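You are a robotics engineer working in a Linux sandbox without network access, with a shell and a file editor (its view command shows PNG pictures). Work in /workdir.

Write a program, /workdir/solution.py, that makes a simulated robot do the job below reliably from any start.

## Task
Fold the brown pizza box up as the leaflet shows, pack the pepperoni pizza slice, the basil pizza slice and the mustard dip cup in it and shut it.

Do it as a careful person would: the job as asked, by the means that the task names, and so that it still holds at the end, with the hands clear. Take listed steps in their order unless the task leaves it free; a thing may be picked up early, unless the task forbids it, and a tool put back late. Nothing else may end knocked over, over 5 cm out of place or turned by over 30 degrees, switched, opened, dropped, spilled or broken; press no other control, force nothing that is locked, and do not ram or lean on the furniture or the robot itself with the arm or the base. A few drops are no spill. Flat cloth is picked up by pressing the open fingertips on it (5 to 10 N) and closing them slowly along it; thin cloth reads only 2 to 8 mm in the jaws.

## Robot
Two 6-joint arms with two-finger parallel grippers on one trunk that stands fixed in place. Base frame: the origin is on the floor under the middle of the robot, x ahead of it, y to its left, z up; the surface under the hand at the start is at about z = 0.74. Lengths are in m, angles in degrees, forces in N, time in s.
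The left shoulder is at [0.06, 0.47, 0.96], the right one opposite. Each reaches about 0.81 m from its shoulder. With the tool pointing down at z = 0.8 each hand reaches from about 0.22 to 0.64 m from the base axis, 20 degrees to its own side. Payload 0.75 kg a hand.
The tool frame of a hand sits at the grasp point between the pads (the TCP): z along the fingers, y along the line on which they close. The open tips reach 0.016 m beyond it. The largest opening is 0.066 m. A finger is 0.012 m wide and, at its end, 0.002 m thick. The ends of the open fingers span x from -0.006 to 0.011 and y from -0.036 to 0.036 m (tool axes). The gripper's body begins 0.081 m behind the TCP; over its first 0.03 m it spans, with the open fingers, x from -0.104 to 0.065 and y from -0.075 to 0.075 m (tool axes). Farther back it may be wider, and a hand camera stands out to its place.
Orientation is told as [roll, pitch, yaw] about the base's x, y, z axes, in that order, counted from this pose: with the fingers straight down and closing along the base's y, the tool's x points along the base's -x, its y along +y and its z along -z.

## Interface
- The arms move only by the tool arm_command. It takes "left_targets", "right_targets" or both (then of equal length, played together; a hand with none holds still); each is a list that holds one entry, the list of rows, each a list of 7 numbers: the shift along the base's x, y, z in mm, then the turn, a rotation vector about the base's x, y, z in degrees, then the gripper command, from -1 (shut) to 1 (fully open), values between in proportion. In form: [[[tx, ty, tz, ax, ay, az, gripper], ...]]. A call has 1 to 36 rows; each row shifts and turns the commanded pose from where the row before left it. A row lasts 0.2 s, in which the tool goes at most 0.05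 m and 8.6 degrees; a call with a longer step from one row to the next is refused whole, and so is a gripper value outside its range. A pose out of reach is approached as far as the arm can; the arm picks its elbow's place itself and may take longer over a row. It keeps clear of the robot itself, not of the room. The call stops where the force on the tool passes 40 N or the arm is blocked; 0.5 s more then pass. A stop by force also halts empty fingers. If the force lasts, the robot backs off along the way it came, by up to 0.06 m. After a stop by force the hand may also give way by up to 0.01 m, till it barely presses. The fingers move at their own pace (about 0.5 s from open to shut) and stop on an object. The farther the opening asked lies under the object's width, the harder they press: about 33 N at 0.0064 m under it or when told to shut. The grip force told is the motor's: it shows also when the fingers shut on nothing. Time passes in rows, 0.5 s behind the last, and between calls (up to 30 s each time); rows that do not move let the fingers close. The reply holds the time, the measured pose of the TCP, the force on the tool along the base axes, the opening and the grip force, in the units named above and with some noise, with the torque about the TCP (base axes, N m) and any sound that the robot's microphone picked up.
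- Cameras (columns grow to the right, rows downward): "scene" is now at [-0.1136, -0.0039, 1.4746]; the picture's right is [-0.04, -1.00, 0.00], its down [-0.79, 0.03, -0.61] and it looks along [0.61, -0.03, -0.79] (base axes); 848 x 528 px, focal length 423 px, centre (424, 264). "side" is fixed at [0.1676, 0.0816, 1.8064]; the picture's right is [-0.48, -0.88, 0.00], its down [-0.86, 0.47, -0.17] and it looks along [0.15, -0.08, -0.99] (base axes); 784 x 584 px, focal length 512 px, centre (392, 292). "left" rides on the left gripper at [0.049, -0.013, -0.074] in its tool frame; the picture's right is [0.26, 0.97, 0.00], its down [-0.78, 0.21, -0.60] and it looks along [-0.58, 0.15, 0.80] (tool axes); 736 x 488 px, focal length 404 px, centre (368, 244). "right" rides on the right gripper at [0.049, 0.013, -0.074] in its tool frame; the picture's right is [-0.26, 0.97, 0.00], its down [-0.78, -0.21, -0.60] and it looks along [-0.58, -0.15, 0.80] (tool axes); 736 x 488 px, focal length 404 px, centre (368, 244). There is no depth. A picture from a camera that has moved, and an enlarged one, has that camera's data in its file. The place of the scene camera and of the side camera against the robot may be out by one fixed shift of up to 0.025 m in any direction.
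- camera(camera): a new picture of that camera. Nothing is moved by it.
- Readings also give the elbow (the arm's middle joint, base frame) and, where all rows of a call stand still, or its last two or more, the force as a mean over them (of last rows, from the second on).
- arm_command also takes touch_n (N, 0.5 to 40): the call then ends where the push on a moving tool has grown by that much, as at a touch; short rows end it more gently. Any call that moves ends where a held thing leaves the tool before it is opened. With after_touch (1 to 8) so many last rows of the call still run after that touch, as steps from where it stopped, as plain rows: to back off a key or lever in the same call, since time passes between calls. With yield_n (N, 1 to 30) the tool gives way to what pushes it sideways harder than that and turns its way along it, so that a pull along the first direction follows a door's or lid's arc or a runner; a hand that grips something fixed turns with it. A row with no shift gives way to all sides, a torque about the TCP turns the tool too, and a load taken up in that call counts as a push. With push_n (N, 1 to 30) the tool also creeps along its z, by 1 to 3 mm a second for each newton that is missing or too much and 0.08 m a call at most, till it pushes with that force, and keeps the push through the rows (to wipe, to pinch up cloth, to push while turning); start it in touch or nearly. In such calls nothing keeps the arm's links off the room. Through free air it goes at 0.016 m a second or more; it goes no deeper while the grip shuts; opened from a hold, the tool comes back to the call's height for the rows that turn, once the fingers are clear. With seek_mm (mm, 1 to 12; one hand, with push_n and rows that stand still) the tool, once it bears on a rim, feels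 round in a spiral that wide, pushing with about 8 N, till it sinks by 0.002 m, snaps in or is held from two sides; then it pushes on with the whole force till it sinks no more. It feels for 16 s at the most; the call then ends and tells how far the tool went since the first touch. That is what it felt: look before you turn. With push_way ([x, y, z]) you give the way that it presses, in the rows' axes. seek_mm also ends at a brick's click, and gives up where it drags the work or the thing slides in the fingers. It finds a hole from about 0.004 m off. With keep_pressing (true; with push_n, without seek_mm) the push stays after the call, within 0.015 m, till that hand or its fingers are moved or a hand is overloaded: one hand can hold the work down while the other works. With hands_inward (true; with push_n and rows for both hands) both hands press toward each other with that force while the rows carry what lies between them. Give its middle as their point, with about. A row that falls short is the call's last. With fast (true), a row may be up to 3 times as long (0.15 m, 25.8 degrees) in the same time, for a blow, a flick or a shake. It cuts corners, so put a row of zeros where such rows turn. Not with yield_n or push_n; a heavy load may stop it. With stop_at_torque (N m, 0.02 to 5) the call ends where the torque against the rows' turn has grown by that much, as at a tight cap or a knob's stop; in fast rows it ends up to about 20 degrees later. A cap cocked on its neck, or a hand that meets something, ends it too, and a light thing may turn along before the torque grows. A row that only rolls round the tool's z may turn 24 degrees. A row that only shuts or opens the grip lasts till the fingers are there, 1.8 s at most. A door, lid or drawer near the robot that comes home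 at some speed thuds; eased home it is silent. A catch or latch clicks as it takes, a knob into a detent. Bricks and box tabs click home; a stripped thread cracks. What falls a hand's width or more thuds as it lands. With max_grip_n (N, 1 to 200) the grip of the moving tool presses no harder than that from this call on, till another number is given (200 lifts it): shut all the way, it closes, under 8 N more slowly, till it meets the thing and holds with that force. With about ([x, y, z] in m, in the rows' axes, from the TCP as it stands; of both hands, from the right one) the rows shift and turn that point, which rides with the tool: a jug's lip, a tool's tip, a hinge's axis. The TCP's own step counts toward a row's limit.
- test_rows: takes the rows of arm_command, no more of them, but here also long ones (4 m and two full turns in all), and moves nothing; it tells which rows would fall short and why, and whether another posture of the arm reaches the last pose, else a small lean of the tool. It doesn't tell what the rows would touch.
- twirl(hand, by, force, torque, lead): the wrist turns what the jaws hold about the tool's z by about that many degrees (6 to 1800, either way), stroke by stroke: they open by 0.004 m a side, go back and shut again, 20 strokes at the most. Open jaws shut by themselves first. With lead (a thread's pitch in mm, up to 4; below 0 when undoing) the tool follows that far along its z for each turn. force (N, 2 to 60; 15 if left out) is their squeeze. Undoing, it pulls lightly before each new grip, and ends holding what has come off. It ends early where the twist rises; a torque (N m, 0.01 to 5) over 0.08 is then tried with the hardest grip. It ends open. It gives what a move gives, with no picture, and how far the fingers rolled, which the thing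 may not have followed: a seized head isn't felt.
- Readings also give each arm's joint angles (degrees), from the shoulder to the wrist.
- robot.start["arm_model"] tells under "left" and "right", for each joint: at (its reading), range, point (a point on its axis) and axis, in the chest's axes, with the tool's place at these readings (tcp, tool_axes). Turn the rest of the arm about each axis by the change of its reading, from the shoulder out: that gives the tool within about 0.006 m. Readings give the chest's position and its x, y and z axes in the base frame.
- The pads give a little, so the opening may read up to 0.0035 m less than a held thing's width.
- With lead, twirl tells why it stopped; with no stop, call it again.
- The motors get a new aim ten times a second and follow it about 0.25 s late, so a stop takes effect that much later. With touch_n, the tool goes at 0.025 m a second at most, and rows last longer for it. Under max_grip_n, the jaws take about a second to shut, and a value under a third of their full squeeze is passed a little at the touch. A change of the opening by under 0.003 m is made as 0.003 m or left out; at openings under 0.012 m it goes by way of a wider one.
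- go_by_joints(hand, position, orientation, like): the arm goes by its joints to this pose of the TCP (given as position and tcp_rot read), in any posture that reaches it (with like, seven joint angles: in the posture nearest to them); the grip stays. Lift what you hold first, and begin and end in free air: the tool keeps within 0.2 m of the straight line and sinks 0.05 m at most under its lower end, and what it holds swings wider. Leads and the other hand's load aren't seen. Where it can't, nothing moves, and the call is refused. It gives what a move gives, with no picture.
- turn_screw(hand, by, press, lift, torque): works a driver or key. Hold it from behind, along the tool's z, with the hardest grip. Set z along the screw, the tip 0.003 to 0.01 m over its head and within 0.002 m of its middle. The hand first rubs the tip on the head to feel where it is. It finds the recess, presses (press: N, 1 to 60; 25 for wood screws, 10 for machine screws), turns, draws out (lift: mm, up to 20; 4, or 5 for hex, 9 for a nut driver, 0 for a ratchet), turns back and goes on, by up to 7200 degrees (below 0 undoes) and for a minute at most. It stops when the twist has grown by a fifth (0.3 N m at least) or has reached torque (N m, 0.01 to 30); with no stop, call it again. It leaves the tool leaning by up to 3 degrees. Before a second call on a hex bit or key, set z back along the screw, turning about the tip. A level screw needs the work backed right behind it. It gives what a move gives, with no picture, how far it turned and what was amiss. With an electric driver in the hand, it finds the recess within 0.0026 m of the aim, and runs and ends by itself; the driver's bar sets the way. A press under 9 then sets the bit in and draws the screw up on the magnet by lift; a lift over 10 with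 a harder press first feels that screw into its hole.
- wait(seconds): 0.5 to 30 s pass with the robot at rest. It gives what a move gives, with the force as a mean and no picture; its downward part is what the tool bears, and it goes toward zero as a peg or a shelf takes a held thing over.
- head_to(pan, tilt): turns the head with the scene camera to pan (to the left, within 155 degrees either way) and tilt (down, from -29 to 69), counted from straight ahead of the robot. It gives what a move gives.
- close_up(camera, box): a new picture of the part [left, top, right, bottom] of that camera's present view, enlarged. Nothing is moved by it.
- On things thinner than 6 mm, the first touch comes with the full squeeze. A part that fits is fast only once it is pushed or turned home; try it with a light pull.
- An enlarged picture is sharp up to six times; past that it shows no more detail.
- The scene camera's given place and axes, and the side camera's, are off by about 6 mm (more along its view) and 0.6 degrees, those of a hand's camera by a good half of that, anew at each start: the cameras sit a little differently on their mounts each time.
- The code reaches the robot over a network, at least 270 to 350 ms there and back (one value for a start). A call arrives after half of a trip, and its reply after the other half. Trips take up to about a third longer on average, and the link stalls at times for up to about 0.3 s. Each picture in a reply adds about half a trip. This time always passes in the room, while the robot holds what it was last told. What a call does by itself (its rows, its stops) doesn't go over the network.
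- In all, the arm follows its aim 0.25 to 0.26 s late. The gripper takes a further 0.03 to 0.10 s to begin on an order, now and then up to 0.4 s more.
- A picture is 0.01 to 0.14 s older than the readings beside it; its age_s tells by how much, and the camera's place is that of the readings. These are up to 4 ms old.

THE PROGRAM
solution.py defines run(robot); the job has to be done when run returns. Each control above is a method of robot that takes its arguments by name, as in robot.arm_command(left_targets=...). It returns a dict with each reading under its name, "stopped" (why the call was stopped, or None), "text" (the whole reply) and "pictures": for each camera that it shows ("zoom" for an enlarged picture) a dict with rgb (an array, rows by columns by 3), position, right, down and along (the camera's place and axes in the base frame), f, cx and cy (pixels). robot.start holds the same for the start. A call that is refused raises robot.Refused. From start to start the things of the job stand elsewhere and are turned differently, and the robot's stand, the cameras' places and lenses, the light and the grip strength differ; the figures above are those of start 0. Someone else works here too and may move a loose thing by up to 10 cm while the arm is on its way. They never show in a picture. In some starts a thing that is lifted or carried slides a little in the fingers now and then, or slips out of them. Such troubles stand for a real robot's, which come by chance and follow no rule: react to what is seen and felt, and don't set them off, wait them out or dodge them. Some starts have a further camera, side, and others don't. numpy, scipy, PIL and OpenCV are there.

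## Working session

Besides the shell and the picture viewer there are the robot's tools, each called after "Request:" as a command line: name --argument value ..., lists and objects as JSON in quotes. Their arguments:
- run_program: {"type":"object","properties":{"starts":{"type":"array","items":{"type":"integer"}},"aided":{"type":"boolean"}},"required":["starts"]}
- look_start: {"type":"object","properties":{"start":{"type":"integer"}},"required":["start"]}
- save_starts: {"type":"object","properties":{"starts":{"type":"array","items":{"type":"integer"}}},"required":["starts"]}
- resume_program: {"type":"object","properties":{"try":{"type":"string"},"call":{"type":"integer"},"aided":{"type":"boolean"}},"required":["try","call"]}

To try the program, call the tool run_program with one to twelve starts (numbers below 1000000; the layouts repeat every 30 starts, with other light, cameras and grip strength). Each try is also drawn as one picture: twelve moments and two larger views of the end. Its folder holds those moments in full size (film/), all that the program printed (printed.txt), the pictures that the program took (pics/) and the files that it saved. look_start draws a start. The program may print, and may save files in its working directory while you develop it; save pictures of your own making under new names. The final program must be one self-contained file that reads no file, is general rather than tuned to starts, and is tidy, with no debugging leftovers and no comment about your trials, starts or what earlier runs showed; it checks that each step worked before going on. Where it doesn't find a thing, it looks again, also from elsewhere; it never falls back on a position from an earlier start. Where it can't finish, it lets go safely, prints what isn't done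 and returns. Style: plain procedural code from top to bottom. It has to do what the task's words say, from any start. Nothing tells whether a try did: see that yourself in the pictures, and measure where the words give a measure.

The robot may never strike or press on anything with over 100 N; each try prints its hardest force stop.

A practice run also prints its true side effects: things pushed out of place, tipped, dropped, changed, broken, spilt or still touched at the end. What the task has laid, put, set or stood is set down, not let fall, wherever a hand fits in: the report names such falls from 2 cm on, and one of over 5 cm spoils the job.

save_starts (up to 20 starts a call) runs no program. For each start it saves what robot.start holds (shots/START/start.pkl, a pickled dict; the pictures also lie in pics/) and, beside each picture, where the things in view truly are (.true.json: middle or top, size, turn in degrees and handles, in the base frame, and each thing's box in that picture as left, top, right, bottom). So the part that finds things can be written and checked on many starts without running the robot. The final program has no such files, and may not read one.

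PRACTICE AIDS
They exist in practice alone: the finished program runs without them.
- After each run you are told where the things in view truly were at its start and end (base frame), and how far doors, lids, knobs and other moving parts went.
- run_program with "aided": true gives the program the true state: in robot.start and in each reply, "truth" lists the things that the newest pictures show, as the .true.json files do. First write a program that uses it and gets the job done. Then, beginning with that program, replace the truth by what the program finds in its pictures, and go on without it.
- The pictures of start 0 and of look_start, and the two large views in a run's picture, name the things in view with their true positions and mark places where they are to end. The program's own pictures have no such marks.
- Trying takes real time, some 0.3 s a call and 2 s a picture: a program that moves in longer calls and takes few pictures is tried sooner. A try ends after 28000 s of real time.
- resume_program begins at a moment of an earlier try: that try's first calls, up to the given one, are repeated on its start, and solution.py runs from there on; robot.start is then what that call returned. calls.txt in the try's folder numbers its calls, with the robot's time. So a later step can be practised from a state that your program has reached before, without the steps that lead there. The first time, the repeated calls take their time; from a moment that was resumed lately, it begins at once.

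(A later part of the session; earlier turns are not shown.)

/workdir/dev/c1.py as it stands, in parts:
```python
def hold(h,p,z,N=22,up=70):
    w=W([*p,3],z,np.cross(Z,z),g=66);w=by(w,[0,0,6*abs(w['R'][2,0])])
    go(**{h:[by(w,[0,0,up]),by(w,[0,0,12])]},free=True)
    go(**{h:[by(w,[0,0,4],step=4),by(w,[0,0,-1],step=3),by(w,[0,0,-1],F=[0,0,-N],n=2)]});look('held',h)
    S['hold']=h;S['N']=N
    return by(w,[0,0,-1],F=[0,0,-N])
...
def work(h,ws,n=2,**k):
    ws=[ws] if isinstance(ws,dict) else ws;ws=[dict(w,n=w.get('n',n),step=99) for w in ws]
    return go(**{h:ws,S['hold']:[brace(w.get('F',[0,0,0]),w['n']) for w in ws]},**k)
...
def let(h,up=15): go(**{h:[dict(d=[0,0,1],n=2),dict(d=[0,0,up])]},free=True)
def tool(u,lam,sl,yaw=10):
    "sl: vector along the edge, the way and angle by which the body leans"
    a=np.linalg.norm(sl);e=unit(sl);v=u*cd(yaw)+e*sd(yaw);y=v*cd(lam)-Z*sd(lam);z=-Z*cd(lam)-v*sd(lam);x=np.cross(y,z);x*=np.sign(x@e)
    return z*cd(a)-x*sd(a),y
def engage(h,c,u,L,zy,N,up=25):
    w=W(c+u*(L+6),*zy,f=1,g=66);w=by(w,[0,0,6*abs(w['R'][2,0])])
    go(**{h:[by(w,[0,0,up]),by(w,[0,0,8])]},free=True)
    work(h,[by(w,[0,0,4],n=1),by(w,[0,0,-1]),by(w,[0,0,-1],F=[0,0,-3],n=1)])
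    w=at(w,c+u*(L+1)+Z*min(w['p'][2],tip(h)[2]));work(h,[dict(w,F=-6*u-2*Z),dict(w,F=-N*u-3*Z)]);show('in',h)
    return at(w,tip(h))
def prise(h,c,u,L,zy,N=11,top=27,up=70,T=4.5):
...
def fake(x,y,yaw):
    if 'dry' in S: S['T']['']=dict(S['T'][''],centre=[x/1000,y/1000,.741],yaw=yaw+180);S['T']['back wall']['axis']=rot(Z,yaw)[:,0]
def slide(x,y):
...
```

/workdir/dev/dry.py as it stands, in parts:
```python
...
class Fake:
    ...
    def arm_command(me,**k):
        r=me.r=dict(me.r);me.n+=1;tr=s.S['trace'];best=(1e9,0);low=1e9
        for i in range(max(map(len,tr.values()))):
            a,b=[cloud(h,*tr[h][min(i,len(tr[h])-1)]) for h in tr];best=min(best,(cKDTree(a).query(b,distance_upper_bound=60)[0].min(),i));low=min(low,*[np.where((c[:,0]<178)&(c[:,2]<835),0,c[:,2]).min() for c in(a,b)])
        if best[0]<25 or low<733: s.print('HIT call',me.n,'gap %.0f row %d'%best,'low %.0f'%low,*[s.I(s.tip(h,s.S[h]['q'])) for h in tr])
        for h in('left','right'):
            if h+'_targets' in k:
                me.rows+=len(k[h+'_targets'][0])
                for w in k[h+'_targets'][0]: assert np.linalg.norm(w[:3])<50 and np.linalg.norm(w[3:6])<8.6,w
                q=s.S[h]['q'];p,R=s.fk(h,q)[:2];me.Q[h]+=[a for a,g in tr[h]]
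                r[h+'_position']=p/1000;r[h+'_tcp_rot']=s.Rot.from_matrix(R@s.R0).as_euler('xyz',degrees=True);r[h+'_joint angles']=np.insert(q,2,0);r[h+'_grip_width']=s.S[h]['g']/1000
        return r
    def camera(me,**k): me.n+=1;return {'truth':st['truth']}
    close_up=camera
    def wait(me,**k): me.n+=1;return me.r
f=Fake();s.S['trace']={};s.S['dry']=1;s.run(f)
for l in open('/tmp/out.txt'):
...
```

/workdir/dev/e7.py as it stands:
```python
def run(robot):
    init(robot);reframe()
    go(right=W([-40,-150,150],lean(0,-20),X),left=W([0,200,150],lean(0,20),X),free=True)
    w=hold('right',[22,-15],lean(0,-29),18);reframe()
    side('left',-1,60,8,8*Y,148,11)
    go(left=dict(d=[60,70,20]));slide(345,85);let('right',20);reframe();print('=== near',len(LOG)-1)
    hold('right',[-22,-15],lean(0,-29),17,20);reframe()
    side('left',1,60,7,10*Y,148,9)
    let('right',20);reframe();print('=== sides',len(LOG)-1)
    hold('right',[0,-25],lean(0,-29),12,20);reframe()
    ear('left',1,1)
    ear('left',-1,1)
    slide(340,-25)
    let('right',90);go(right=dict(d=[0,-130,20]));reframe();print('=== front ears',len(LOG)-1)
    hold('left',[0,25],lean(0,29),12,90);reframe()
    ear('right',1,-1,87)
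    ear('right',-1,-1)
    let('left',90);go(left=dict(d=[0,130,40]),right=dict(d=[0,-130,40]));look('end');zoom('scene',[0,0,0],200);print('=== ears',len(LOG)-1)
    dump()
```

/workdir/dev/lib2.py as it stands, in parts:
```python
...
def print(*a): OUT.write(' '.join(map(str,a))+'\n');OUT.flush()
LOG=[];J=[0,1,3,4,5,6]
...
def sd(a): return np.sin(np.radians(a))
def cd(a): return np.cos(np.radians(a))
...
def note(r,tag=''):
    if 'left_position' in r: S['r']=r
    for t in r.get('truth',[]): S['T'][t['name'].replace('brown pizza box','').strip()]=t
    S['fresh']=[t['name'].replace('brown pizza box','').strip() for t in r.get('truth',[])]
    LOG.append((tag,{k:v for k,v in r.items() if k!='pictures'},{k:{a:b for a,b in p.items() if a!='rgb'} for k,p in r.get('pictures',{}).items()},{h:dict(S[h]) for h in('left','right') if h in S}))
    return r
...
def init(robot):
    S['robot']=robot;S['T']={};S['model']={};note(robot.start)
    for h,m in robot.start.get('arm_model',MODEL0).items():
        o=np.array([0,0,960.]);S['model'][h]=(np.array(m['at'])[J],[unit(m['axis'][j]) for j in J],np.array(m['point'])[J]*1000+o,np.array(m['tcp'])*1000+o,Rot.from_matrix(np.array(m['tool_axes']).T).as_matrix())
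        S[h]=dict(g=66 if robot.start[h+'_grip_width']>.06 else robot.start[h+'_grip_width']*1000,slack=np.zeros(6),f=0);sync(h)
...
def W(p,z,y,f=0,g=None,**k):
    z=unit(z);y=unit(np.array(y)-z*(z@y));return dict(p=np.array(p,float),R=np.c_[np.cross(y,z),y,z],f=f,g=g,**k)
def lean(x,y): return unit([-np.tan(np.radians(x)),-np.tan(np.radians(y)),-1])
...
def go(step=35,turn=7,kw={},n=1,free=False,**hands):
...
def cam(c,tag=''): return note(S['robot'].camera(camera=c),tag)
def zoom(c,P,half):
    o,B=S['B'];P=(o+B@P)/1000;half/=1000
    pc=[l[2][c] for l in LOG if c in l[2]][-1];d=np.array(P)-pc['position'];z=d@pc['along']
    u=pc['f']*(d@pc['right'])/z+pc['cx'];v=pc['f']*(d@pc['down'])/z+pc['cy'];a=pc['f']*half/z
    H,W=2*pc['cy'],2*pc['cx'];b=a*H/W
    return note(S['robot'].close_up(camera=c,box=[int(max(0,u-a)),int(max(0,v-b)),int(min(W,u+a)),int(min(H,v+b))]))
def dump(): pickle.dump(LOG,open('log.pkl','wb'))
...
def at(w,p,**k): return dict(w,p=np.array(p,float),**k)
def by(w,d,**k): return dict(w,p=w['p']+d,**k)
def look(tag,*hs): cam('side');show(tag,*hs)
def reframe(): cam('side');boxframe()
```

```bash
cd /workdir; sed -i "s/S\['T'\]\[''\]=dict(S\['T'\]\[''\],centre=\[x\/1000,y\/1000,.741\],yaw=yaw+180)/S['T'][''].update(centre=[x\/1000,y\/1000,.741],yaw=yaw+180)/" dev/c1.py; sed -i 's/if best\[0\]<25/if best[0]<15/' dev/dry.py; cat dev/lib2.py dev/c1.py dev/e7.py > solution.py; python dev/dry.py
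```

```text
HIT call 92 gap 1000000000 row 0 low 0 (-0 25 5) (-100 -139 33)
HIT call 93 gap 1000000000 row 0 low 0 (-0 25 5) (-100 -139 33)
REACH right 0 [  66.6   31.3   99.3   -7.6   48.6 -172.4] [-82.4 -54.2  34.9]
REACH right 0 [  66.6   31.3   99.3   -7.6   48.6 -172.4] [-82.4 -54.2  34.9]
left [ 21.5   5.7  58.9 -14.3  21.4 -70. ] [ 63.3  55.  133.2  37.1  88.7 152.4]
right [  33.9   -1.3   66.1   -9.1   23.2 -172.4] [ 66.6  54.3 127.6  48.8  78.9 137.7]
104 calls 688 rows
```

```bash
cd /workdir; sed -i 's/slide(340,-25)/slide(355,-20)/' dev/e7.py;  cat dev/lib2.py dev/c1.py dev/e7.py > solution.py; python dev/dry.py
```

```text
left [ 21.5   5.7  58.9 -14.3  21.4 -70. ] [ 63.3  55.  133.2  36.6  88.7 152.4]
right [ 33.3   1.4  62.1  -8.9  25.  -51.6] [ 65.1  54.3 124.1  45.8  78.9 169.8]
104 calls 691 rows
```

Request:
run_program --starts '[0]' --aided true

```text
start 0: the program ran to its end; ended at 184 s after 104 calls; force stops 0; side effects: none; picture: runs/028_start0/film.png
truly, at the start (base frame, m): brown pizza box middle [0.387, 0.065, 0.741], turned 176.0 degrees; pepperoni pizza slice middle [0.351, 0.388, 0.75], turned -86.0 degrees; brown pizza box inside top [0.386, 0.063, 0.743], turned 176.0 degrees; basil pizza slice middle [0.444, 0.413, 0.75], turned 85.0 degrees; mustard dip cup middle [0.506, -0.392, 0.754], turned 157.0 degrees; brown pizza box right back ear middle [0.259, -0.049, 0.741], turned to 0.0 degrees (shut 90.0, open 0.0); brown pizza box back wall middle [0.377, -0.058, 0.741], turned to -0.0 degrees (shut 90.0, open 0.0); brown pizza box right lid wing middle [0.26, -0.171, 0.741], turned to 0.0 degrees (shut 90.0, open 0.0); brown pizza box right side middle [0.269, 0.074, 0.741], turned to 0.0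 degrees (shut 90.0, open 0.0); brown pizza box lid middle [0.368, -0.176, 0.741], turned to 0.0 degrees (shut 90.0, open 0.0); brown pizza box left back ear middle [0.495, -0.067, 0.741], turned to 0.0 degrees (shut 90.0, open 0.0); brown pizza box inner wall middle [0.4, 0.242, 0.741], turned to 0.0 degrees (shut 90.0, open 0.0); brown pizza box wall top middle [0.398, 0.215, 0.741], turned to -0.0 degrees (shut 90.0, open 0.0); brown pizza box front wall middle [0.396, 0.188, 0.741], turned to -0.0 degrees (shut 90.0, open 0.0); brown pizza box left lid wing middle [0.476, -0.188, 0.741], turned to 0.0 degrees (shut 90.0, open 0.0); brown pizza box lid flap middle [0.359, -0.289, 0.741], turned to 0.0 degrees (shut 90.0, open 0.0)
truly, at the end (base frame, m): brown pizza box middle [0.351, -0.009, 0.742], turned 178.0 degrees; pepperoni pizza slice middle [0.351, 0.388, 0.75], turned -86.0 degrees; brown pizza box inside top [0.351, -0.01, 0.743], turned 178.0 degrees; basil pizza slice middle [0.444, 0.413, 0.75], turned 85.0 degrees; mustard dip cup middle [0.506, -0.392, 0.754], turned 157.0 degrees; brown pizza box inner wall middle [0.356, 0.169, 0.742], turned to -0.0 degrees (shut 90.0, open 0.0); brown pizza box wall top middle [0.355, 0.142, 0.742], turned to -0.0 degrees (shut 90.0, open 0.0); brown pizza box right front ear middle [0.283, 0.091, 0.771], turned to 85.2 degrees (shut 90.0, open 0.0); brown pizza box front wall middle [0.354, 0.115, 0.742], turned to 0.0 degrees (shut 90.0, open 0.0); brown pizza box left front ear middle [0.425, 0.088, 0.772], turned to 84.1 degrees (shut 90.0, open 0.0); brown pizza box right lid wing middle [0.235, -0.25, 0.742], turned to 0.0 degrees (shut 90.0, open 0.0); brown pizza box lid middle [0.344, -0.25, 0.741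], turned to 0.0 degrees (shut 90.0, open 0.0); brown pizza box right back ear middle [0.275, -0.104, 0.771], turned to 85.6 degrees (shut 90.0, open 0.0); brown pizza box back wall middle [0.347, -0.132, 0.741], turned to -0.0 degrees (shut 90.0, open 0.0); brown pizza box lid flap middle [0.341, -0.363, 0.741], turned to 0.0 degrees (shut 90.0, open 0.0); brown pizza box left back ear middle [0.421, -0.108, 0.771], turned to 85.6 degrees (shut 90.0, open 0.0)
truly, parts that move: brown pizza box right back ear turns from 90 (shut) to 0 (open) degrees: 0 at the start, -27.5 to 159.9 on the way, 85.6 at the end; brown pizza box back wall turns from 90 (shut) to 0 (open) degrees: -0 at the start, -0 to -0 on the way, -0 at the end; brown pizza box right lid wing turns from 90 (shut) to 0 (open) degrees: 0 at the start, 0 to 0 on the way, 0 at the end; brown pizza box right side turns from 90 (shut) to 0 (open) degrees: 0 at the start, 0 to 147.2 on the way, 77.2 at the end; brown pizza box lid turns from 90 (shut) to 0 (open) degrees: 0 at the start, 0 to 0 on the way, 0 at the end; brown pizza box left back ear turns from 90 (shut) to 0 (open) degrees: 0 at the start, -23.9 to 160.7 on the way, 85.6 at the end; brown pizza box inner wall turns from 90 (shut) to 0 (open) degrees: 0 at the start, 0 to 0 on the way, -0 at the end; brown pizza box wall top turns from 90 (shut) to 0 (open) degrees: -0 at the start, -0 to -0 on the way, -0 at the end
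```

```bash
cd /workdir; ./o
```

```text
held #5 r [ 24.2 -11.7   4.3] lag(2 3 -1) F(-1 -1 18) w66  box(0 0 1) 1 t0
in #9 l [-143.     2.9    0.3] lag(0 -2 -0) F(-18 5 10) w66  box(0 0 1) 1 t0
prised #11 l [-139.1    3.    16. ] lag(-1 0 -6) F(-14 0 -5) w66 rs=19 box(2 -1 1) -0 t0
free #13 l [-152.4    3.6   19.8] lag(1 -0 -2) F(2 -3 -2) w66 rs=4 box(0 0 1) -0 t0
in #16 l [-141.5   59.6    0.4] lag(1 -0 0) F(-9 2 3) w66  box(0 0 1) -0 t0
45 #17 l [-131.9   59.5   25.1] lag(-5 1 -2) F(-12 4 -1) w66 rs=35 box(1 -1 1) -0 t0
75 #18 l [-101.9   56.8   41.6] lag(4 -2 4) F(-8 3 3) w66 rs=79 box(1 -1 1) -0 t0
148 #20 l [-59.1  56.5  25.7] lag(5 -4 4) F(-11 2 21) w66 rbe=-28 rfe=-28 rs=147 box(1 -1 1) -0 t0
rest #22 l [-113.4   58.3   37.1] lag(1 -0 1) F(3 -4 -2) w66 rbe=-16 rfe=-16 rs=77 box(1 -1 1) -0 t0
at [351.  83. 740.]
slid #26 r [ 10.2 -10.2   4.3] lag(-3 3 -1) F(3 7 12) w66 rs=76 box(0 0 1) -0 t0
=== near 28
held #31 r [-21.5 -17.1   4.2] lag(0 -2 -1) F(0 -1 22) w66  box(-0 2 1) -0 t0
in #35 l [143.7   5.    1.4] lag(1 0 0) F(20 -5 -2) w66  box(0 0 1) -0 t0
prised #37 l [138.    7.8  21.2] lag(-0 3 -2) F(17 -3 -3) w66 ls=24 box(-1 1 1) 1 t0
free #39 l [155.9   1.5  26.5] lag(1 -1 3) F(-5 3 1) w66 ls=7 box(0 0 1) 0 t0
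in #42 l [142.5  58.3   1.8] lag(-0 -2 1) F(13 -3 2) w66  box(0 0 1) 0 t0
45 #43 l [129.8  62.2  26.1] lag(3 4 -1) F(12 -2 -2) w66 ls=39 box(-1 2 1) 1 t0
75 #44 l [110.4  62.2  41. ] lag(5 3 3) F(10 -1 1) w66 ls=68 box(-2 2 1) 1 t0
148 #46 l [63.7 59.8 24.2] lag(-1 -0 2) F(11 -1 20) w66 lbe=-24 lfe=-24 ls=146 box(-2 2 1) 1 t0
rest #48 l [114.4  57.6  35.7] lag(0 -1 0) F(-4 3 1) w66 lbe=-15 lfe=-15 ls=76 box(-2 2 1) 1 t0
=== sides 51
held #54 r [  0.5 -24.4   4.2] lag(1 1 -1) F(-4 -7 19) w66  box(1 1 1) 0 t0
pinched #57 l [ 98.9 140.6  31.2] lag(-1 1 -2) F(0 -0 1) w19 lfe=-5 box(-0 1 1) 0 t0
mid #59 l [52.5 97.6 35.4] lag(-1 2 -3) F(-1 2 -3) w2 lfe=89 ls=83 box(-0 1 1) 0 t0
top #61 l [81.1 55.1 32.4] lag(-1 1 -2) F(-3 3 -4) w2 lfe=159 box(-0 1 1) 0 t0
rest #64 l [54.1 95.4 87. ] lag(0 0 0) F(0 0 -2) w30 lfe=84 ls=76 box(-0 1 1) 0 t0
pinched #66 l [-101.   138.    32.8] lag(-1 -1 -0) F(-2 2 -0) w15 rfe=-6 box(-0 1 1) 0 t0
mid #68 l [-55.8  96.5  36.8] lag(-2 1 -1) F(-4 6 4) w2 rfe=92 rs=85 box(-0 1 1) 0 t0
top #70 l [-79.9  59.5  34. ] lag(2 5 -1) F(-2 6 8) w2 rfe=159 rs=88 box(-0 1 1) 0 t0
rest #73 l [-52.4  93.1  88.4] lag(0 0 0) F(-1 -0 -2) w30 rfe=86 rs=77 box(-0 1 1) 0 t0
at [351.  -7. 740.]
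slid #75 r [  0.2 -37.2   4.3] lag(-3 2 -1) F(3 5 9) w66 rfe=85 box(0 0 1) -0 t0
=== front ears 78
held #81 l [-0.  22.6  5. ] lag(-0 -2 0) F(-4 3 16) w66  box(1 0 1) -0 t0
pinched #84 r [ 102.  -138.9   33.2] lag(3 0 -0) F(-3 -2 0) w16 lbe=-5 box(0 0 1) -0 t0
mid #86 r [ 54.4 -97.3  36.2] lag(3 -2 0) F(-3 -4 -0) w2 lbe=90 ls=87 box(0 -1 1) -0 t0
top #88 r [ 82.6 -57.3  34.6] lag(2 -3 0) F(-5 -7 1) w2 lbe=161 ls=86 box(0 -1 1) -0 t0
rest #91 r [ 52.7 -97.9  83.6] lag(0 0 0) F(0 -0 -2) w30 lbe=86 ls=77 box(0 -1 1) -0 t0
pinched #93 r [-101.8 -138.6   33.6] lag(-1 1 1) F(1 4 -2) w7 rbe=-1 box(0 -1 1) -0 t0
mid #95 r [-55.6 -96.5  38.5] lag(-2 -1 1) F(-4 -6 4) w2 rbe=91 rs=84 box(0 -1 1) -0 t0
top #97 r [-80.3 -58.7  35. ] lag(2 -5 0) F(-3 -10 4) w2 rbe=160 rs=88 box(0 -1 1) -0 t0
rest #100 r [-54.1 -94.7  87.4] lag(0 0 0) F(0 1 -2) w30 rbe=86 rs=77 box(0 -1 1) -0 t0
end #103  box(0 -1 2) -0 t0
=== ears 104
```

```bash
cd /workdir; cat > dev/e10.py <<'E'
def front(h):
    c=np.array([0,99,0.]);prise(h,c,Y,100.7,tool(Y,8,3*X,6),7,21,T=2.2)
    w=engage(h,c,Y,98,tool(Y,10,3*X,0),3);c=c+1.5*Z
    def arc(a,k=1):
        r=Y*cd(a)+Z*sd(a);t=Z*cd(a)-Y*sd(a);m=np.interp(a,[65,85],[0,1]);f=min(15,90-a)
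        return at(w,c+(100.7-15*m)*r-1.5*t+12*(1-m)*w['R'][:,2],F=k*np.interp(a,[10,25,60],[4,4,2.7])*(Z*sd(f)-Y*cd(f)))
    work(h,[arc(a) for a in range(9,46,4)],1);look('45',h)
    work(h,[arc(a) for a in range(50,91,5)],1);look('90',h)
    def top(a,k=1):
        r=Y*cd(a)+Z*sd(a);t=Z*cd(a)-Y*sd(a);return at(w,[0,99,49.5]+38*r-1.5*t,F=k*5*t)
    work(h,[top(a) for a in range(95,136,8)],1);look('135',h)
    work(h,[top(a) for a in range(140,181,8)],1);look('180',h);zoom('scene',[0,70,30],140)
    work(h,[top(a,k) for a,k in((160,.8),(140,.6),(120,.4))]+[arc(90,.5),arc(70,.2),arc(50,0),by(arc(45,0),15*Y)],2);look('rest',h);zoom('scene',[0,70,30],140)
    go(**{h:dict(d=[0,0,60])},free=True)
def run(robot):
    S['n0']=104
    init(robot);reframe()
    hold('right',[0,-10],lean(0,-29),14,90);reframe()
    front('left')
    let('right',90);print('=== pre',len(LOG)+103)
    dump()
E
cat dev/lib2.py dev/c1.py dev/e10.py > solution.py; sed -i 's/^f=Fake();/if len(sys.argv)>3: T["brown pizza box"].update(centre=[int(sys.argv[2])\/1000,int(sys.argv[3])\/1000,.741])\nf=Fake();/' dev/dry.py; python dev/dry.py 0 351 -9
```

```text
HIT call 20 gap 2 row 6 low 742 (-0 73 77) (0 -10 5)
HIT call 22 gap 0 row 4 low 742 (-0 61 51) (0 -10 5)
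HIT call 25 gap 1 row 3 low 742 (-1 184 60) (0 -10 5)
left [34.   6.2 72.1  0.1 40.7 19.8] [ 54.2  43.4 102.7  12.3  88.7  42. ]
right [50.6 24.6 77.5 -0.  25.8 61.5] [ 61.8  40.5  96.   41.   78.9 125.8]
29 calls 195 rows
```

```bash
cd /workdir; sed -i "s/hold('right',\[0,-10\]/hold('right',[0,-30]/; s/return at(w,\[0,99,49.5\]+38\*r-1.5\*t,F=k\*5\*t)/return at(w,[0,99,49.5]+38*r-1.5*t,F=k*5*t,g=26)/; s/f=min(15,90-a)$/f=min(15,90-a);g=np.interp(a,[50,90],[66,30])/; s/(Z\*sd(f)-Y\*cd(f)))$/(Z*sd(f)-Y*cd(f)),g=g)/" dev/e10.py; cat dev/lib2.py dev/c1.py dev/e10.py > solution.py; python dev/dry.py 0 351 -9
```

```text
left [34.   6.2 77.5  0.1 40.7 19.8] [ 52.8  41.  102.7  12.3  88.7  39.9]
right [49.1 24.3 77.5 -0.  24.7 61.5] [ 61.8  38.4 100.4  45.1  78.9 122.1]
29 calls 195 rows
```

Request:
resume_program --try "028_start0" --call 104 --aided true

```text
start 0: the program crashed; ended at 221 s after 23 calls; force stops 0; side effects: pizza box is still touched; pizza box inner is still touched; picture: runs/029_start0/film.png
truly, at the start (base frame, m): brown pizza box middle [0.387, 0.065, 0.741], turned 176.0 degrees; pepperoni pizza slice middle [0.351, 0.388, 0.75], turned -86.0 degrees; brown pizza box inside top [0.386, 0.063, 0.743], turned 176.0 degrees; basil pizza slice middle [0.444, 0.413, 0.75], turned 85.0 degrees; mustard dip cup middle [0.506, -0.392, 0.754], turned 157.0 degrees; brown pizza box right back ear middle [0.259, -0.049, 0.741], turned to 0.0 degrees (shut 90.0, open 0.0); brown pizza box back wall middle [0.377, -0.058, 0.741], turned to -0.0 degrees (shut 90.0, open 0.0); brown pizza box right lid wing middle [0.26, -0.171, 0.741], turned to 0.0 degrees (shut 90.0, open 0.0); brown pizza box right side middle [0.269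, 0.074, 0.741], turned to 0.0 degrees (shut 90.0, open 0.0); brown pizza box lid middle [0.368, -0.176, 0.741], turned to 0.0 degrees (shut 90.0, open 0.0); brown pizza box left back ear middle [0.495, -0.067, 0.741], turned to 0.0 degrees (shut 90.0, open 0.0); brown pizza box inner wall middle [0.4, 0.242, 0.741], turned to 0.0 degrees (shut 90.0, open 0.0); brown pizza box wall top middle [0.398, 0.215, 0.741], turned to -0.0 degrees (shut 90.0, open 0.0); brown pizza box front wall middle [0.396, 0.188, 0.741], turned to -0.0 degrees (shut 90.0, open 0.0); brown pizza box left lid wing middle [0.476, -0.188, 0.741], turned to 0.0 degrees (shut 90.0, open 0.0); brown pizza box lid flap middle [0.359, -0.289, 0.741], turned to 0.0 degrees (shut 90.0, open 0.0)
truly, at the end (base frame, m): brown pizza box middle [0.352, -0.008, 0.741], turned 178.0 degrees; pepperoni pizza slice middle [0.351, 0.388, 0.75], turned -86.0 degrees; brown pizza box inside top [0.352, -0.01, 0.743], turned 178.0 degrees; basil pizza slice middle [0.444, 0.413, 0.75], turned 85.0 degrees; mustard dip cup middle [0.506, -0.392, 0.754], turned 157.0 degrees; brown pizza box inner wall middle [0.354, 0.06, 0.793], turned to 37.6 degrees (shut 90.0, open 0.0); brown pizza box wall top middle [0.354, 0.086, 0.792], turned to 52.0 degrees (shut 90.0, open 0.0); brown pizza box front wall middle [0.354, 0.09, 0.766], turned to 92.2 degrees (shut 90.0, open 0.0); brown pizza box back wall middle [0.348, -0.131, 0.741], turned to 0.0 degrees (shut 90.0, open 0.0); brown pizza box left front ear middle [0.424, 0.076, 0.769], turned to 109.4 degrees (shut 90.0, open 0.0); brown pizza box right front ear middle [0.285, 0.08, 0.769], turned to 108.9 degrees (shut 90.0, open 0.0); brown pizza box right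 back ear middle [0.279, -0.104, 0.769], turned to 85.6 degrees (shut 90.0, open 0.0); brown pizza box left back ear middle [0.419, -0.108, 0.769], turned to 85.6 degrees (shut 90.0, open 0.0); brown pizza box right side middle [0.255, -0.005, 0.765], turned to 83.1 degrees (shut 90.0, open 0.0); brown pizza box left side middle [0.448, -0.011, 0.765], turned to 83.1 degrees (shut 90.0, open 0.0); brown pizza box lid middle [0.345, -0.249, 0.741], turned to -0.0 degrees (shut 90.0, open 0.0)
truly, parts that move: brown pizza box right back ear turns from 90 (shut) to 0 (open) degrees: 0 at the start, -27.5 to 159.9 on the way, 85.6 at the end; brown pizza box back wall turns from 90 (shut) to 0 (open) degrees: -0 at the start, -0 to -0 on the way, 0 at the end; brown pizza box right lid wing turns from 90 (shut) to 0 (open) degrees: 0 at the start, 0 to 0 on the way, 0 at the end; brown pizza box right side turns from 90 (shut) to 0 (open) degrees: 0 at the start, 0 to 147.2 on the way, 83.1 at the end; brown pizza box lid turns from 90 (shut) to 0 (open) degrees: 0 at the start, 0 to 0 on the way, -0 at the end; brown pizza box left back ear turns from 90 (shut) to 0 (open) degrees: 0 at the start, -23.9 to 160.7 on the way, 85.6 at the end; brown pizza box inner wall turns from 90 (shut) to 0 (open) degrees: 0 at the start, 0 to 37.6 on the way, 37.6 at the end; brown pizza box wall top turns from 90 (shut) to 0 (open) degrees: -0 at the start, -0.1 to 52 on the way, 52 at the end
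Traceback (most recent call last):
  File "solution.py", line 230, in run
    front('left')
    ~~~~~^^^^^^^^
  File "solution.py", line 223, in front
    work(h,[top(a) for a in range(140,181,8)],1);look('180',h);zoom('scene',[0,70,30],140)
                                                               ~~~~^^^^^^^^^^^^^^^^^^^^^^^
  File "solution.py", line 116, in zoom
    pc=[l[2][c] for l in LOG if c in l[2]][-1];d=np.array(P)-pc['position'];z=d@pc['along']
       ~~~~~~~~~~~~~~~~~~~~~~~~~~~~~~~~~~~^^^^
IndexError: list index out of range
```

```bash
cd /workdir; ./o
```

```text
held #108 r [  0.4 -29.3   4.1] lag(0 1 -1) F(-3 -6 19) w66 lbe=86 lfe=84 ls=77 rbe=86 rfe=85 rs=77 box(0 0 1) -0 t0
in #112 l [  1.4 201.7   0. ] lag(1 1 -0) F(-4 13 6) w66  box(-0 1 1) -0 t0
prised #114 l [  1.2 194.   34.7] lag(-0 -1 -1) F(-2 8 -2) w66 fw=9 iw=11 wt=12 box(-0 1 1) -0 t0
free #116 l [  1.7 207.3  34.9] lag(0 -1 -1) F(3 -2 -2) w66 fw=0 iw=0 wt=0 box(0 0 1) -0 t0
in #119 l [  0.8 200.4   0.2] lag(1 2 -0) F(-4 8 6) w66 fw=1 box(0 0 1) -0 t0
45 #121 l [  0.7 169.2  60.4] lag(1 -0 1) F(-1 4 -3) w66 fw=16 iw=14 wt=36 box(1 0 1) -0 t0
90 #123 l [ 0.5 97.5 90. ] lag(1 -3 3) F(-2 3 2) w30 fw=66 iw=11 wt=43 box(1 0 1) -0 t0
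135 #125 l [-2.7 65.5 79.3] lag(-3 -8 2) F(-2 4 5) w26 fw=90 iw=10 lfe=100 ls=76 rfe=99 wt=42 box(1 0 1) -0 t0
180 #127 l [-2.6 55.9 54.8] lag(-3 -5 4) F(-1 2 12) w26 fw=92 iw=37 lfe=109 ls=83 rfe=109 rs=83 wt=52 box(1 0 1) -0 t0
                                                               ~~~~^^^^^^^^^^^^^^^^^^^^^^^
  File "solution.py", line 116, in zoom
    pc=[l[2][c] for l in LOG if c in l[2]][-1];d=np.array(P)-pc['position'];z=d@pc['along']
       ~~~~~~~~~~~~~~~~~~~~~~~~~~~~~~~~~~~^^^^
IndexError: list index out of range
```

```bash
cd /workdir; cat > dev/e10.py <<'E'
def front(h):
    c=np.array([0,99,0.]);w=engage(h,c,Y,100.7,tool(Y,10,3*X,6),5,70);c=w['p']-100.7*Y
    def arc(a,k=1):
        r=Y*cd(a)+Z*sd(a);t=Z*cd(a)-Y*sd(a);L=np.interp(a,[0,20,45,90],[100.7,99.5,93,85]);f=np.interp(a,[0,25,60,90],[0,15,15,0])
        return at(w,c+L*r,F=k*np.interp(a,[10,45,60],[5,3.5,2.2])*(Z*sd(f)-Y*cd(f)),g=np.interp(a,[50,90],[66,30]))
    work(h,[arc(a) for a in [0,1]+list(range(2,46,4))],1);look('45',h)
    work(h,[arc(a) for a in range(50,91,5)],1);look('90',h)
    v=W([0,0,0],lean(0,0),Y,f=1)
    def top(a,k=1):
        r=Y*cd(a)+Z*sd(a);t=Z*cd(a)-Y*sd(a);return at(w if a<120 else v,[0,98,50.5]+38*r-1.5*t,F=k*np.interp(a,[130,180],[3,6])*t,g=26)
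    work(h,[top(a) for a in range(95,181,8)]+[dict(top(180),g=0,n=3)],1);look('180',h)
    def down(a,g):
        r=Y*cd(a)+Z*sd(a);t=Z*cd(a)-Y*sd(a);p=[0,92.5,49.5]+35*r-1.5*t-Y*sd(a-180);return at(v,p,f=-1,F=5*t,g=max(8,min(g,99.5+np.interp(a,[200,235],[14,0])-p[1])))
    work(h,[dict(top(180),f=-1,g=0),down(180,56)],3);look('swap',h)
    work(h,[down(a,66) for a in range(186,226,6)],1);look('222',h);zoom('scene',[0,70,30],140)
    work(h,[down(a,66) for a in range(228,253,6)],1);look('252',h);zoom('scene',[0,70,30],140)
    work(h,[at(v,[0,95.7,14],f=0,g=0,n=4)],1,kw=dict(max_grip_n=200));look('pinch',h);zoom('scene',[0,70,30],140)
    work(h,[at(v,[0,95.7,14],f=0,g=30,n=3)],1);go(**{h:dict(d=[0,0,60])},free=True);look('rest',h);zoom('scene',[0,70,30],140)
def run(robot):
    S['n0']=104
    init(robot);cam('scene');reframe()
    hold('right',[0,-30],lean(0,-29),14,90);reframe()
    front('left')
    let('right',90);print('=== front',len(LOG)+103)
    dump()
E
cat dev/lib2.py dev/c1.py dev/e10.py > solution.py; sed -i "s/def camera(me,\*\*k): me.n+=1;return {'truth':st\['truth'\]}/def camera(me,**k): me.n+=1;return {'truth':st['truth'],'pictures':st['pictures']}/" dev/dry.py; python dev/dry.py 0 351 -9
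```

```text
left [34.   6.2 69.4 -2.7 41.8 16.7] [ 56.5  44.6 102.9  12.5  88.7  49.2]
right [49.1 24.3 77.5 -0.  24.7 61.5] [ 61.8  38.4 100.4  45.1  78.9 122.1]
31 calls 181 rows
```

Request:
resume_program --try "028_start0" --call 104 --aided true

```text
start 0: the program ran to its end; ended at 228 s after 31 calls; force stops 0; side effects: none; picture: runs/030_start0/film.png
truly, at the start (base frame, m): brown pizza box middle [0.387, 0.065, 0.741], turned 176.0 degrees; pepperoni pizza slice middle [0.351, 0.388, 0.75], turned -86.0 degrees; brown pizza box inside top [0.386, 0.063, 0.743], turned 176.0 degrees; basil pizza slice middle [0.444, 0.413, 0.75], turned 85.0 degrees; mustard dip cup middle [0.506, -0.392, 0.754], turned 157.0 degrees; brown pizza box right back ear middle [0.259, -0.049, 0.741], turned to 0.0 degrees (shut 90.0, open 0.0); brown pizza box back wall middle [0.377, -0.058, 0.741], turned to -0.0 degrees (shut 90.0, open 0.0); brown pizza box right lid wing middle [0.26, -0.171, 0.741], turned to 0.0 degrees (shut 90.0, open 0.0); brown pizza box right side middle [0.269, 0.074, 0.741], turned to 0.0 degrees (shut 90.0, open 0.0); brown pizza box lid middle [0.368, -0.176, 0.741], turned to 0.0 degrees (shut 90.0, open 0.0); brown pizza box left back ear middle [0.495, -0.067, 0.741], turned to 0.0 degrees (shut 90.0, open 0.0); brown pizza box inner wall middle [0.4, 0.242, 0.741], turned to 0.0 degrees (shut 90.0, open 0.0); brown pizza box wall top middle [0.398, 0.215, 0.741], turned to -0.0 degrees (shut 90.0, open 0.0); brown pizza box front wall middle [0.396, 0.188, 0.741], turned to -0.0 degrees (shut 90.0, open 0.0); brown pizza box left lid wing middle [0.476, -0.188, 0.741], turned to 0.0 degrees (shut 90.0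, open 0.0); brown pizza box lid flap middle [0.359, -0.289, 0.741], turned to 0.0 degrees (shut 90.0, open 0.0)
truly, at the end (base frame, m): brown pizza box middle [0.351, -0.009, 0.742], turned 178.0 degrees; pepperoni pizza slice middle [0.351, 0.388, 0.75], turned -86.0 degrees; brown pizza box inside top [0.351, -0.01, 0.743], turned 178.0 degrees; basil pizza slice middle [0.444, 0.413, 0.75], turned 85.0 degrees; mustard dip cup middle [0.506, -0.392, 0.754], turned 157.0 degrees; brown pizza box left front ear middle [0.425, 0.088, 0.772], turned to 84.1 degrees (shut 90.0, open 0.0); brown pizza box front wall middle [0.354, 0.115, 0.742], turned to 0.0 degrees (shut 90.0, open 0.0); brown pizza box right front ear middle [0.283, 0.092, 0.771], turned to 85.2 degrees (shut 90.0, open 0.0); brown pizza box wall top middle [0.355, 0.142, 0.742], turned to 3.7 degrees (shut 90.0, open 0.0); brown pizza box inner wall middle [0.356, 0.169, 0.743], turned to -1.5 degrees (shut 90.0, open 0.0); brown pizza box right back ear middle [0.275, -0.104, 0.771], turned to 85.6 degrees (shut 90.0, open 0.0); brown pizza box left back ear middle [0.421, -0.109, 0.771], turned to 85.6 degrees (shut 90.0, open 0.0); brown pizza box right side middle [0.251, -0.006, 0.765], turned to 77.2 degrees (shut 90.0, open 0.0); brown pizza box back wall middle [0.347, -0.132, 0.741], turned to -0.0 degrees (shut 90.0, open 0.0); brown pizza box left side middle [0.45, -0.012, 0.765], turned to 76.7 degrees (shut 90.0, open 0.0); brown pizza box lid middle [0.343, -0.25, 0.741], turned to 0.0 degrees (shut 90.0, open 0.0)
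truly, parts that move: brown pizza box right back ear turns from 90 (shut) to 0 (open) degrees: 0 at the start, 0 to 85.6 on the way, 85.6 at the end; brown pizza box back wall turns from 90 (shut) to 0 (open) degrees: -0 at the start, -0 to -0 on the way, -0 at the end; brown pizza box right lid wing turns from 90 (shut) to 0 (open) degrees: 0 at the start, 0 to 0 on the way, 0 at the end; brown pizza box right side turns from 90 (shut) to 0 (open) degrees: 0 at the start, 0 to 77.2 on the way, 77.2 at the end; brown pizza box lid turns from 90 (shut) to 0 (open) degrees: 0 at the start, 0 to 0 on the way, 0 at the end; brown pizza box left back ear turns from 90 (shut) to 0 (open) degrees: 0 at the start, 0 to 85.6 on the way, 85.6 at the end; brown pizza box inner wall turns from 90 (shut) to 0 (open) degrees: 0 at the start, -1.5 to 0 on the way, -1.5 at the end; brown pizza box wall top turns from 90 (shut) to 0 (open) degrees: -0 at the start, -0 to 3.7 on the way, 3.7 at the end
```

```bash
cd /workdir; ./o
```

```text
held #109 r [  0.5 -28.3   4.3] lag(0 2 -1) F(-2 -5 18) w66 lbe=86 lfe=84 ls=77 rbe=86 rfe=85 rs=77 box(0 0 1) -0 t0
in #113 l [  1.  201.6   0.4] lag(1 1 0) F(-3 8 5) w66  box(0 0 1) -0 t0
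45 #115 l [ -2.4 160.8  63.6] lag(-3 -10 0) F(-2 1 -1) w66 iw=-2 wt=4 box(0 0 1) -0 t0
90 #117 l [-0.6 95.9 86.5] lag(-2 -5 1) F(-3 4 -0) w30  box(-0 1 1) -0 t0
180 #119 l [-3.3 63.5 40.8] lag(-3 3 -11) F(3 -4 -2) w0  box(-0 1 1) -0 t0
swap #121 l [-2.8 60.4 42.2] lag(-3 3 -9) F(4 -4 -2) w56  box(-0 1 1) -0 t0
222 #123 l [ 2.2 73.2 18.9] lag(2 8 -8) F(-3 3 1) w40  box(-0 1 1) -0 t0
252 #126 l [ 6.2 93.4  8.6] lag(6 14 -8) F(2 -4 -1) w20  box(-0 1 1) -0 t0
pinch #129 l [ 1.9 97.7 11.8] lag(2 2 -2) F(3 -4 -2) w0  box(-0 1 1) -0 t0
rest #133 l [ 1.4 95.2 72.8] lag(0 0 0) F(1 -1 -2) w30  box(-0 1 1) -0 t0
=== front 135
```

```bash
cd /workdir; python - <<'E'
s=open('dev/e10.py').read()
a=s.index('    c=np.array');b=s.index('    v=W(')
s=s[:a]+'''    c=np.array([0,99,0.]);prise(h,c,Y,100.7,tool(Y,8,3*X,6),8,30,T=2)
    w=engage(h,c,Y,98,tool(Y,10,3*X,0),3);c=c+1.5*Z
    def arc(a,k=1):
        r=Y*cd(a)+Z*sd(a);t=Z*cd(a)-Y*sd(a);m=np.interp(a,[65,85],[0,1]);f=min(15,90-a);g=np.interp(a,[50,90],[66,30])
        return at(w,c+(100.7-15*m)*r-1.5*t+12*(1-m)*w['R'][:,2],F=k*np.interp(a,[10,25,60],[4,4,2.2])*(Z*sd(f)-Y*cd(f)),g=g)
    work(h,[arc(a) for a in range(9,46,4)],1);look('45',h)
    work(h,[arc(a) for a in range(50,91,5)],1);look('90',h)
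'''+s[b:]
open('dev/e10.py','w').write(s)
E
cat dev/lib2.py dev/c1.py dev/e10.py > solution.py;  python dev/dry.py 0 351 -9
```

```text
left [34.   6.2 69.4 -2.7 40.7 19.8] [ 56.5  44.6 102.7  12.3  88.7  49.2]
right [49.1 24.3 77.5 -0.  24.7 61.5] [ 61.8  38.4 100.4  45.1  78.9 122.1]
38 calls 229 rows
```

Request:
resume_program --try "028_start0" --call 104 --aided true

```text
start 0: the program ran to its end; ended at 238 s after 38 calls; force stops 0; side effects: none; picture: runs/031_start0/film.png
truly, at the start (base frame, m): brown pizza box middle [0.387, 0.065, 0.741], turned 176.0 degrees; pepperoni pizza slice middle [0.351, 0.388, 0.75], turned -86.0 degrees; brown pizza box inside top [0.386, 0.063, 0.743], turned 176.0 degrees; basil pizza slice middle [0.444, 0.413, 0.75], turned 85.0 degrees; mustard dip cup middle [0.506, -0.392, 0.754], turned 157.0 degrees; brown pizza box right back ear middle [0.259, -0.049, 0.741], turned to 0.0 degrees (shut 90.0, open 0.0); brown pizza box back wall middle [0.377, -0.058, 0.741], turned to -0.0 degrees (shut 90.0, open 0.0); brown pizza box right lid wing middle [0.26, -0.171, 0.741], turned to 0.0 degrees (shut 90.0, open 0.0); brown pizza box right side middle [0.269, 0.074, 0.741], turned to 0.0 degrees (shut 90.0, open 0.0); brown pizza box lid middle [0.368, -0.176, 0.741], turned to 0.0 degrees (shut 90.0, open 0.0); brown pizza box left back ear middle [0.495, -0.067, 0.741], turned to 0.0 degrees (shut 90.0, open 0.0); brown pizza box inner wall middle [0.4, 0.242, 0.741], turned to 0.0 degrees (shut 90.0, open 0.0); brown pizza box wall top middle [0.398, 0.215, 0.741], turned to -0.0 degrees (shut 90.0, open 0.0); brown pizza box front wall middle [0.396, 0.188, 0.741], turned to -0.0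 degrees (shut 90.0, open 0.0); brown pizza box left lid wing middle [0.476, -0.188, 0.741], turned to 0.0 degrees (shut 90.0, open 0.0); brown pizza box lid flap middle [0.359, -0.289, 0.741], turned to 0.0 degrees (shut 90.0, open 0.0)
truly, at the end (base frame, m): brown pizza box middle [0.352, -0.008, 0.741], turned 178.0 degrees; pepperoni pizza slice middle [0.351, 0.388, 0.75], turned -86.0 degrees; brown pizza box inside top [0.351, -0.01, 0.743], turned 178.0 degrees; basil pizza slice middle [0.444, 0.413, 0.75], turned 85.0 degrees; mustard dip cup middle [0.506, -0.392, 0.754], turned 157.0 degrees; brown pizza box inner wall middle [0.356, 0.121, 0.787], turned to 11.8 degrees (shut 90.0, open 0.0); brown pizza box wall top middle [0.356, 0.134, 0.764], turned to 85.6 degrees (shut 90.0, open 0.0); brown pizza box front wall middle [0.356, 0.113, 0.751], turned to 23.2 degrees (shut 90.0, open 0.0); brown pizza box left front ear middle [0.427, 0.088, 0.772], turned to 84.3 degrees (shut 90.0, open 0.0); brown pizza box right front ear middle [0.283, 0.092, 0.772], turned to 85.5 degrees (shut 90.0, open 0.0); brown pizza box right back ear middle [0.274, -0.104, 0.771], turned to 85.6 degrees (shut 90.0, open 0.0); brown pizza box left back ear middle [0.423, -0.108, 0.772], turned to 85.6 degrees (shut 90.0, open 0.0); brown pizza box right side middle [0.251, -0.005, 0.765], turned to 75.3 degrees (shut 90.0, open 0.0); brown pizza box back wall middle [0.347, -0.131, 0.742], turned to 0.0 degrees (shut 90.0, open 0.0); brown pizza box left side middle [0.452, -0.012, 0.765], turned to 74.8 degrees (shut 90.0, open 0.0); brown pizza box lid middle [0.344, -0.249, 0.742], turned to -0.0 degrees (shut 90.0, open 0.0)
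truly, parts that move: brown pizza box right back ear turns from 90 (shut) to 0 (open) degrees: 0 at the start, 0 to 85.6 on the way, 85.6 at the end; brown pizza box back wall turns from 90 (shut) to 0 (open) degrees: -0 at the start, -0 to -0 on the way, 0 at the end; brown pizza box right lid wing turns from 90 (shut) to 0 (open) degrees: 0 at the start, 0 to 0 on the way, 0 at the end; brown pizza box right side turns from 90 (shut) to 0 (open) degrees: 0 at the start, 0 to 85.2 on the way, 75.3 at the end; brown pizza box lid turns from 90 (shut) to 0 (open) degrees: 0 at the start, 0 to 0 on the way, -0 at the end; brown pizza box left back ear turns from 90 (shut) to 0 (open) degrees: 0 at the start, 0 to 85.6 on the way, 85.6 at the end; brown pizza box inner wall turns from 90 (shut) to 0 (open) degrees: 0 at the start, -1.3 to 27.2 on the way, 11.8 at the end; brown pizza box wall top turns from 90 (shut) to 0 (open) degrees: -0 at the start, -0 to 147.2 on the way, 85.6 at the end
```

```bash
cd /workdir; ./o
```

```text
held #109 r [ -0.9 -27.9   4.2] lag(-1 2 -1) F(-1 -2 17) w66 lbe=86 lfe=84 ls=77 rbe=86 rfe=85 rs=77 box(0 0 1) -0 t0
in #113 l [  1.1 201.1   0.2] lag(1 0 -0) F(-4 13 6) w66  box(0 0 1) -0 t0
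prised #115 l [  1.1 183.7  50.2] lag(-0 -4 -0) F(-0 7 -0) w66 fw=13 iw=14 wt=22 box(0 0 1) -0 t0
free #117 l [  0.8 201.2  48.9] lag(-0 -0 -2) F(3 -3 -2) w66 fw=0 iw=-1 wt=5 box(0 0 1) -0 t0
in #120 l [  0.2 200.6   0.3] lag(0 3 0) F(-6 9 9) w66  box(0 0 1) -0 t0
45 #122 l [  0.3 169.3  60.4] lag(1 0 1) F(-1 4 -1) w66 fw=19 iw=14 wt=33 box(0 0 1) -0 t0
90 #124 l [ 0.3 97.5 90.1] lag(0 -3 3) F(-3 5 4) w30 fw=70 iw=11 wt=37 box(0 0 1) -0 t0
180 #126 l [-0.9 56.1 54.5] lag(-1 -4 3) F(3 -5 5) w0 fw=81 iw=27 lfe=98 ls=85 rfe=98 rs=85 wt=72 box(0 0 1) -0 t0
swap #128 l [-1.3 59.9 47.2] lag(-1 2 -4) F(2 -4 3) w56 fw=21 iw=24 lfe=82 ls=77 rfe=82 rs=77 wt=94 box(0 0 1) -0 t0
222 #130 l [ 0.2 71.1 22.8] lag(0 6 -4) F(-3 2 5) w40 fw=6 lfe=94 rfe=94 wt=130 box(0 0 1) -0 t0
252 #133 l [ 2.1 87.1 13.8] lag(2 8 -3) F(0 -3 3) w20 iw=23 lfe=105 ls=76 rfe=105 wt=146 box(1 0 1) -0 t0
pinch #136 l [ 1.7 96.  15.4] lag(2 0 1) F(3 -4 -1) w0 fw=7 iw=21 lfe=107 rfe=107 rs=76 wt=147 box(1 1 1) -0 t0
rest #140 l [ 1.6 95.6 73.2] lag(0 0 0) F(1 -0 -3) w30 fw=23 iw=12 lfe=84 ls=75 rfe=86 rs=75 wt=86 box(1 1 1) -0 t0
=== front 142
```

```bash
cd /workdir; python - <<'E'
s=open('dev/e10.py').read()
a=s.index('    v=W(');b=s.index('def run')
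s=s[:a]+'''    work(h,[arc(70,.5),arc(55,.2),arc(40,0),by(arc(40,0),12*Y)],2);look('rest',h)
    def P(y,z,lam,g,F=(0,0)): return W([0,y,z],lean(0,lam),Y,f=-1,g=g,F=[0,*F])
    go(**{h:P(190,62,30,20)},free=True)
    work(h,[P(99+88*cd(a),2+88*sd(a),30,20,(-2,.5)) for a in range(45,91,5)],1);look('90',h)
    work(h,[P(88,84,30,30,(-2,-1)),P(78,75,30,36,(-2,-2)),P(71,65,30,38,(-2,-2))],2);look('150',h);zoom('scene',[0,70,30],140)
    work(h,[P(67,55,26,38,(-4,-3)),P(65,45,20,38,(-4,-4))],2);look('190',h);zoom('scene',[0,70,30],140)
    work(h,[P(67,35,14,34,(-3,-4)),P(72,26,8,28,(-2,-3))],2);look('230',h);zoom('scene',[0,70,30],140)
    work(h,[P(80,18,3,19,(-1,-1))],3);look('250',h);zoom('scene',[0,70,30],140)
    v=W([0,95.7,14],lean(0,0),Y,f=0,g=0)
    work(h,[dict(v,n=4)],1,kw=dict(max_grip_n=200));look('pinch',h);zoom('scene',[0,70,30],140)
    work(h,[dict(v,g=30,n=3)],1);go(**{h:dict(d=[0,0,60])},free=True);look('rest',h);zoom('scene',[0,70,30],140)
'''+s[b:]
s=s.replace("init(robot);cam('scene')","init(robot);note(robot.arm_command(left_targets=[[[0]*6+[1]]],max_grip_n=200));cam('scene')")
open('dev/e10.py','w').write(s)
E
cat dev/lib2.py dev/c1.py dev/e10.py > solution.py; sed -i "s/r=me.r=dict(me.r);me.n+=1;tr=s.S\['trace'\]/r=me.r=dict(me.r);me.n+=1;tr=s.S['trace']\n        if not tr: return r\n        1/" dev/dry.py;  python dev/dry.py 0 351 -9
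```

```text
left [ 29.7   6.2  81.9  -2.7  34.6 -16.5] [ 52.9  42.  117.7  46.   88.7  45.6]
right [49.1 24.3 77.5 -0.  24.7 61.5] [ 61.8  38.4 100.4  45.1  78.9 122.1]
46 calls 240 rows
```

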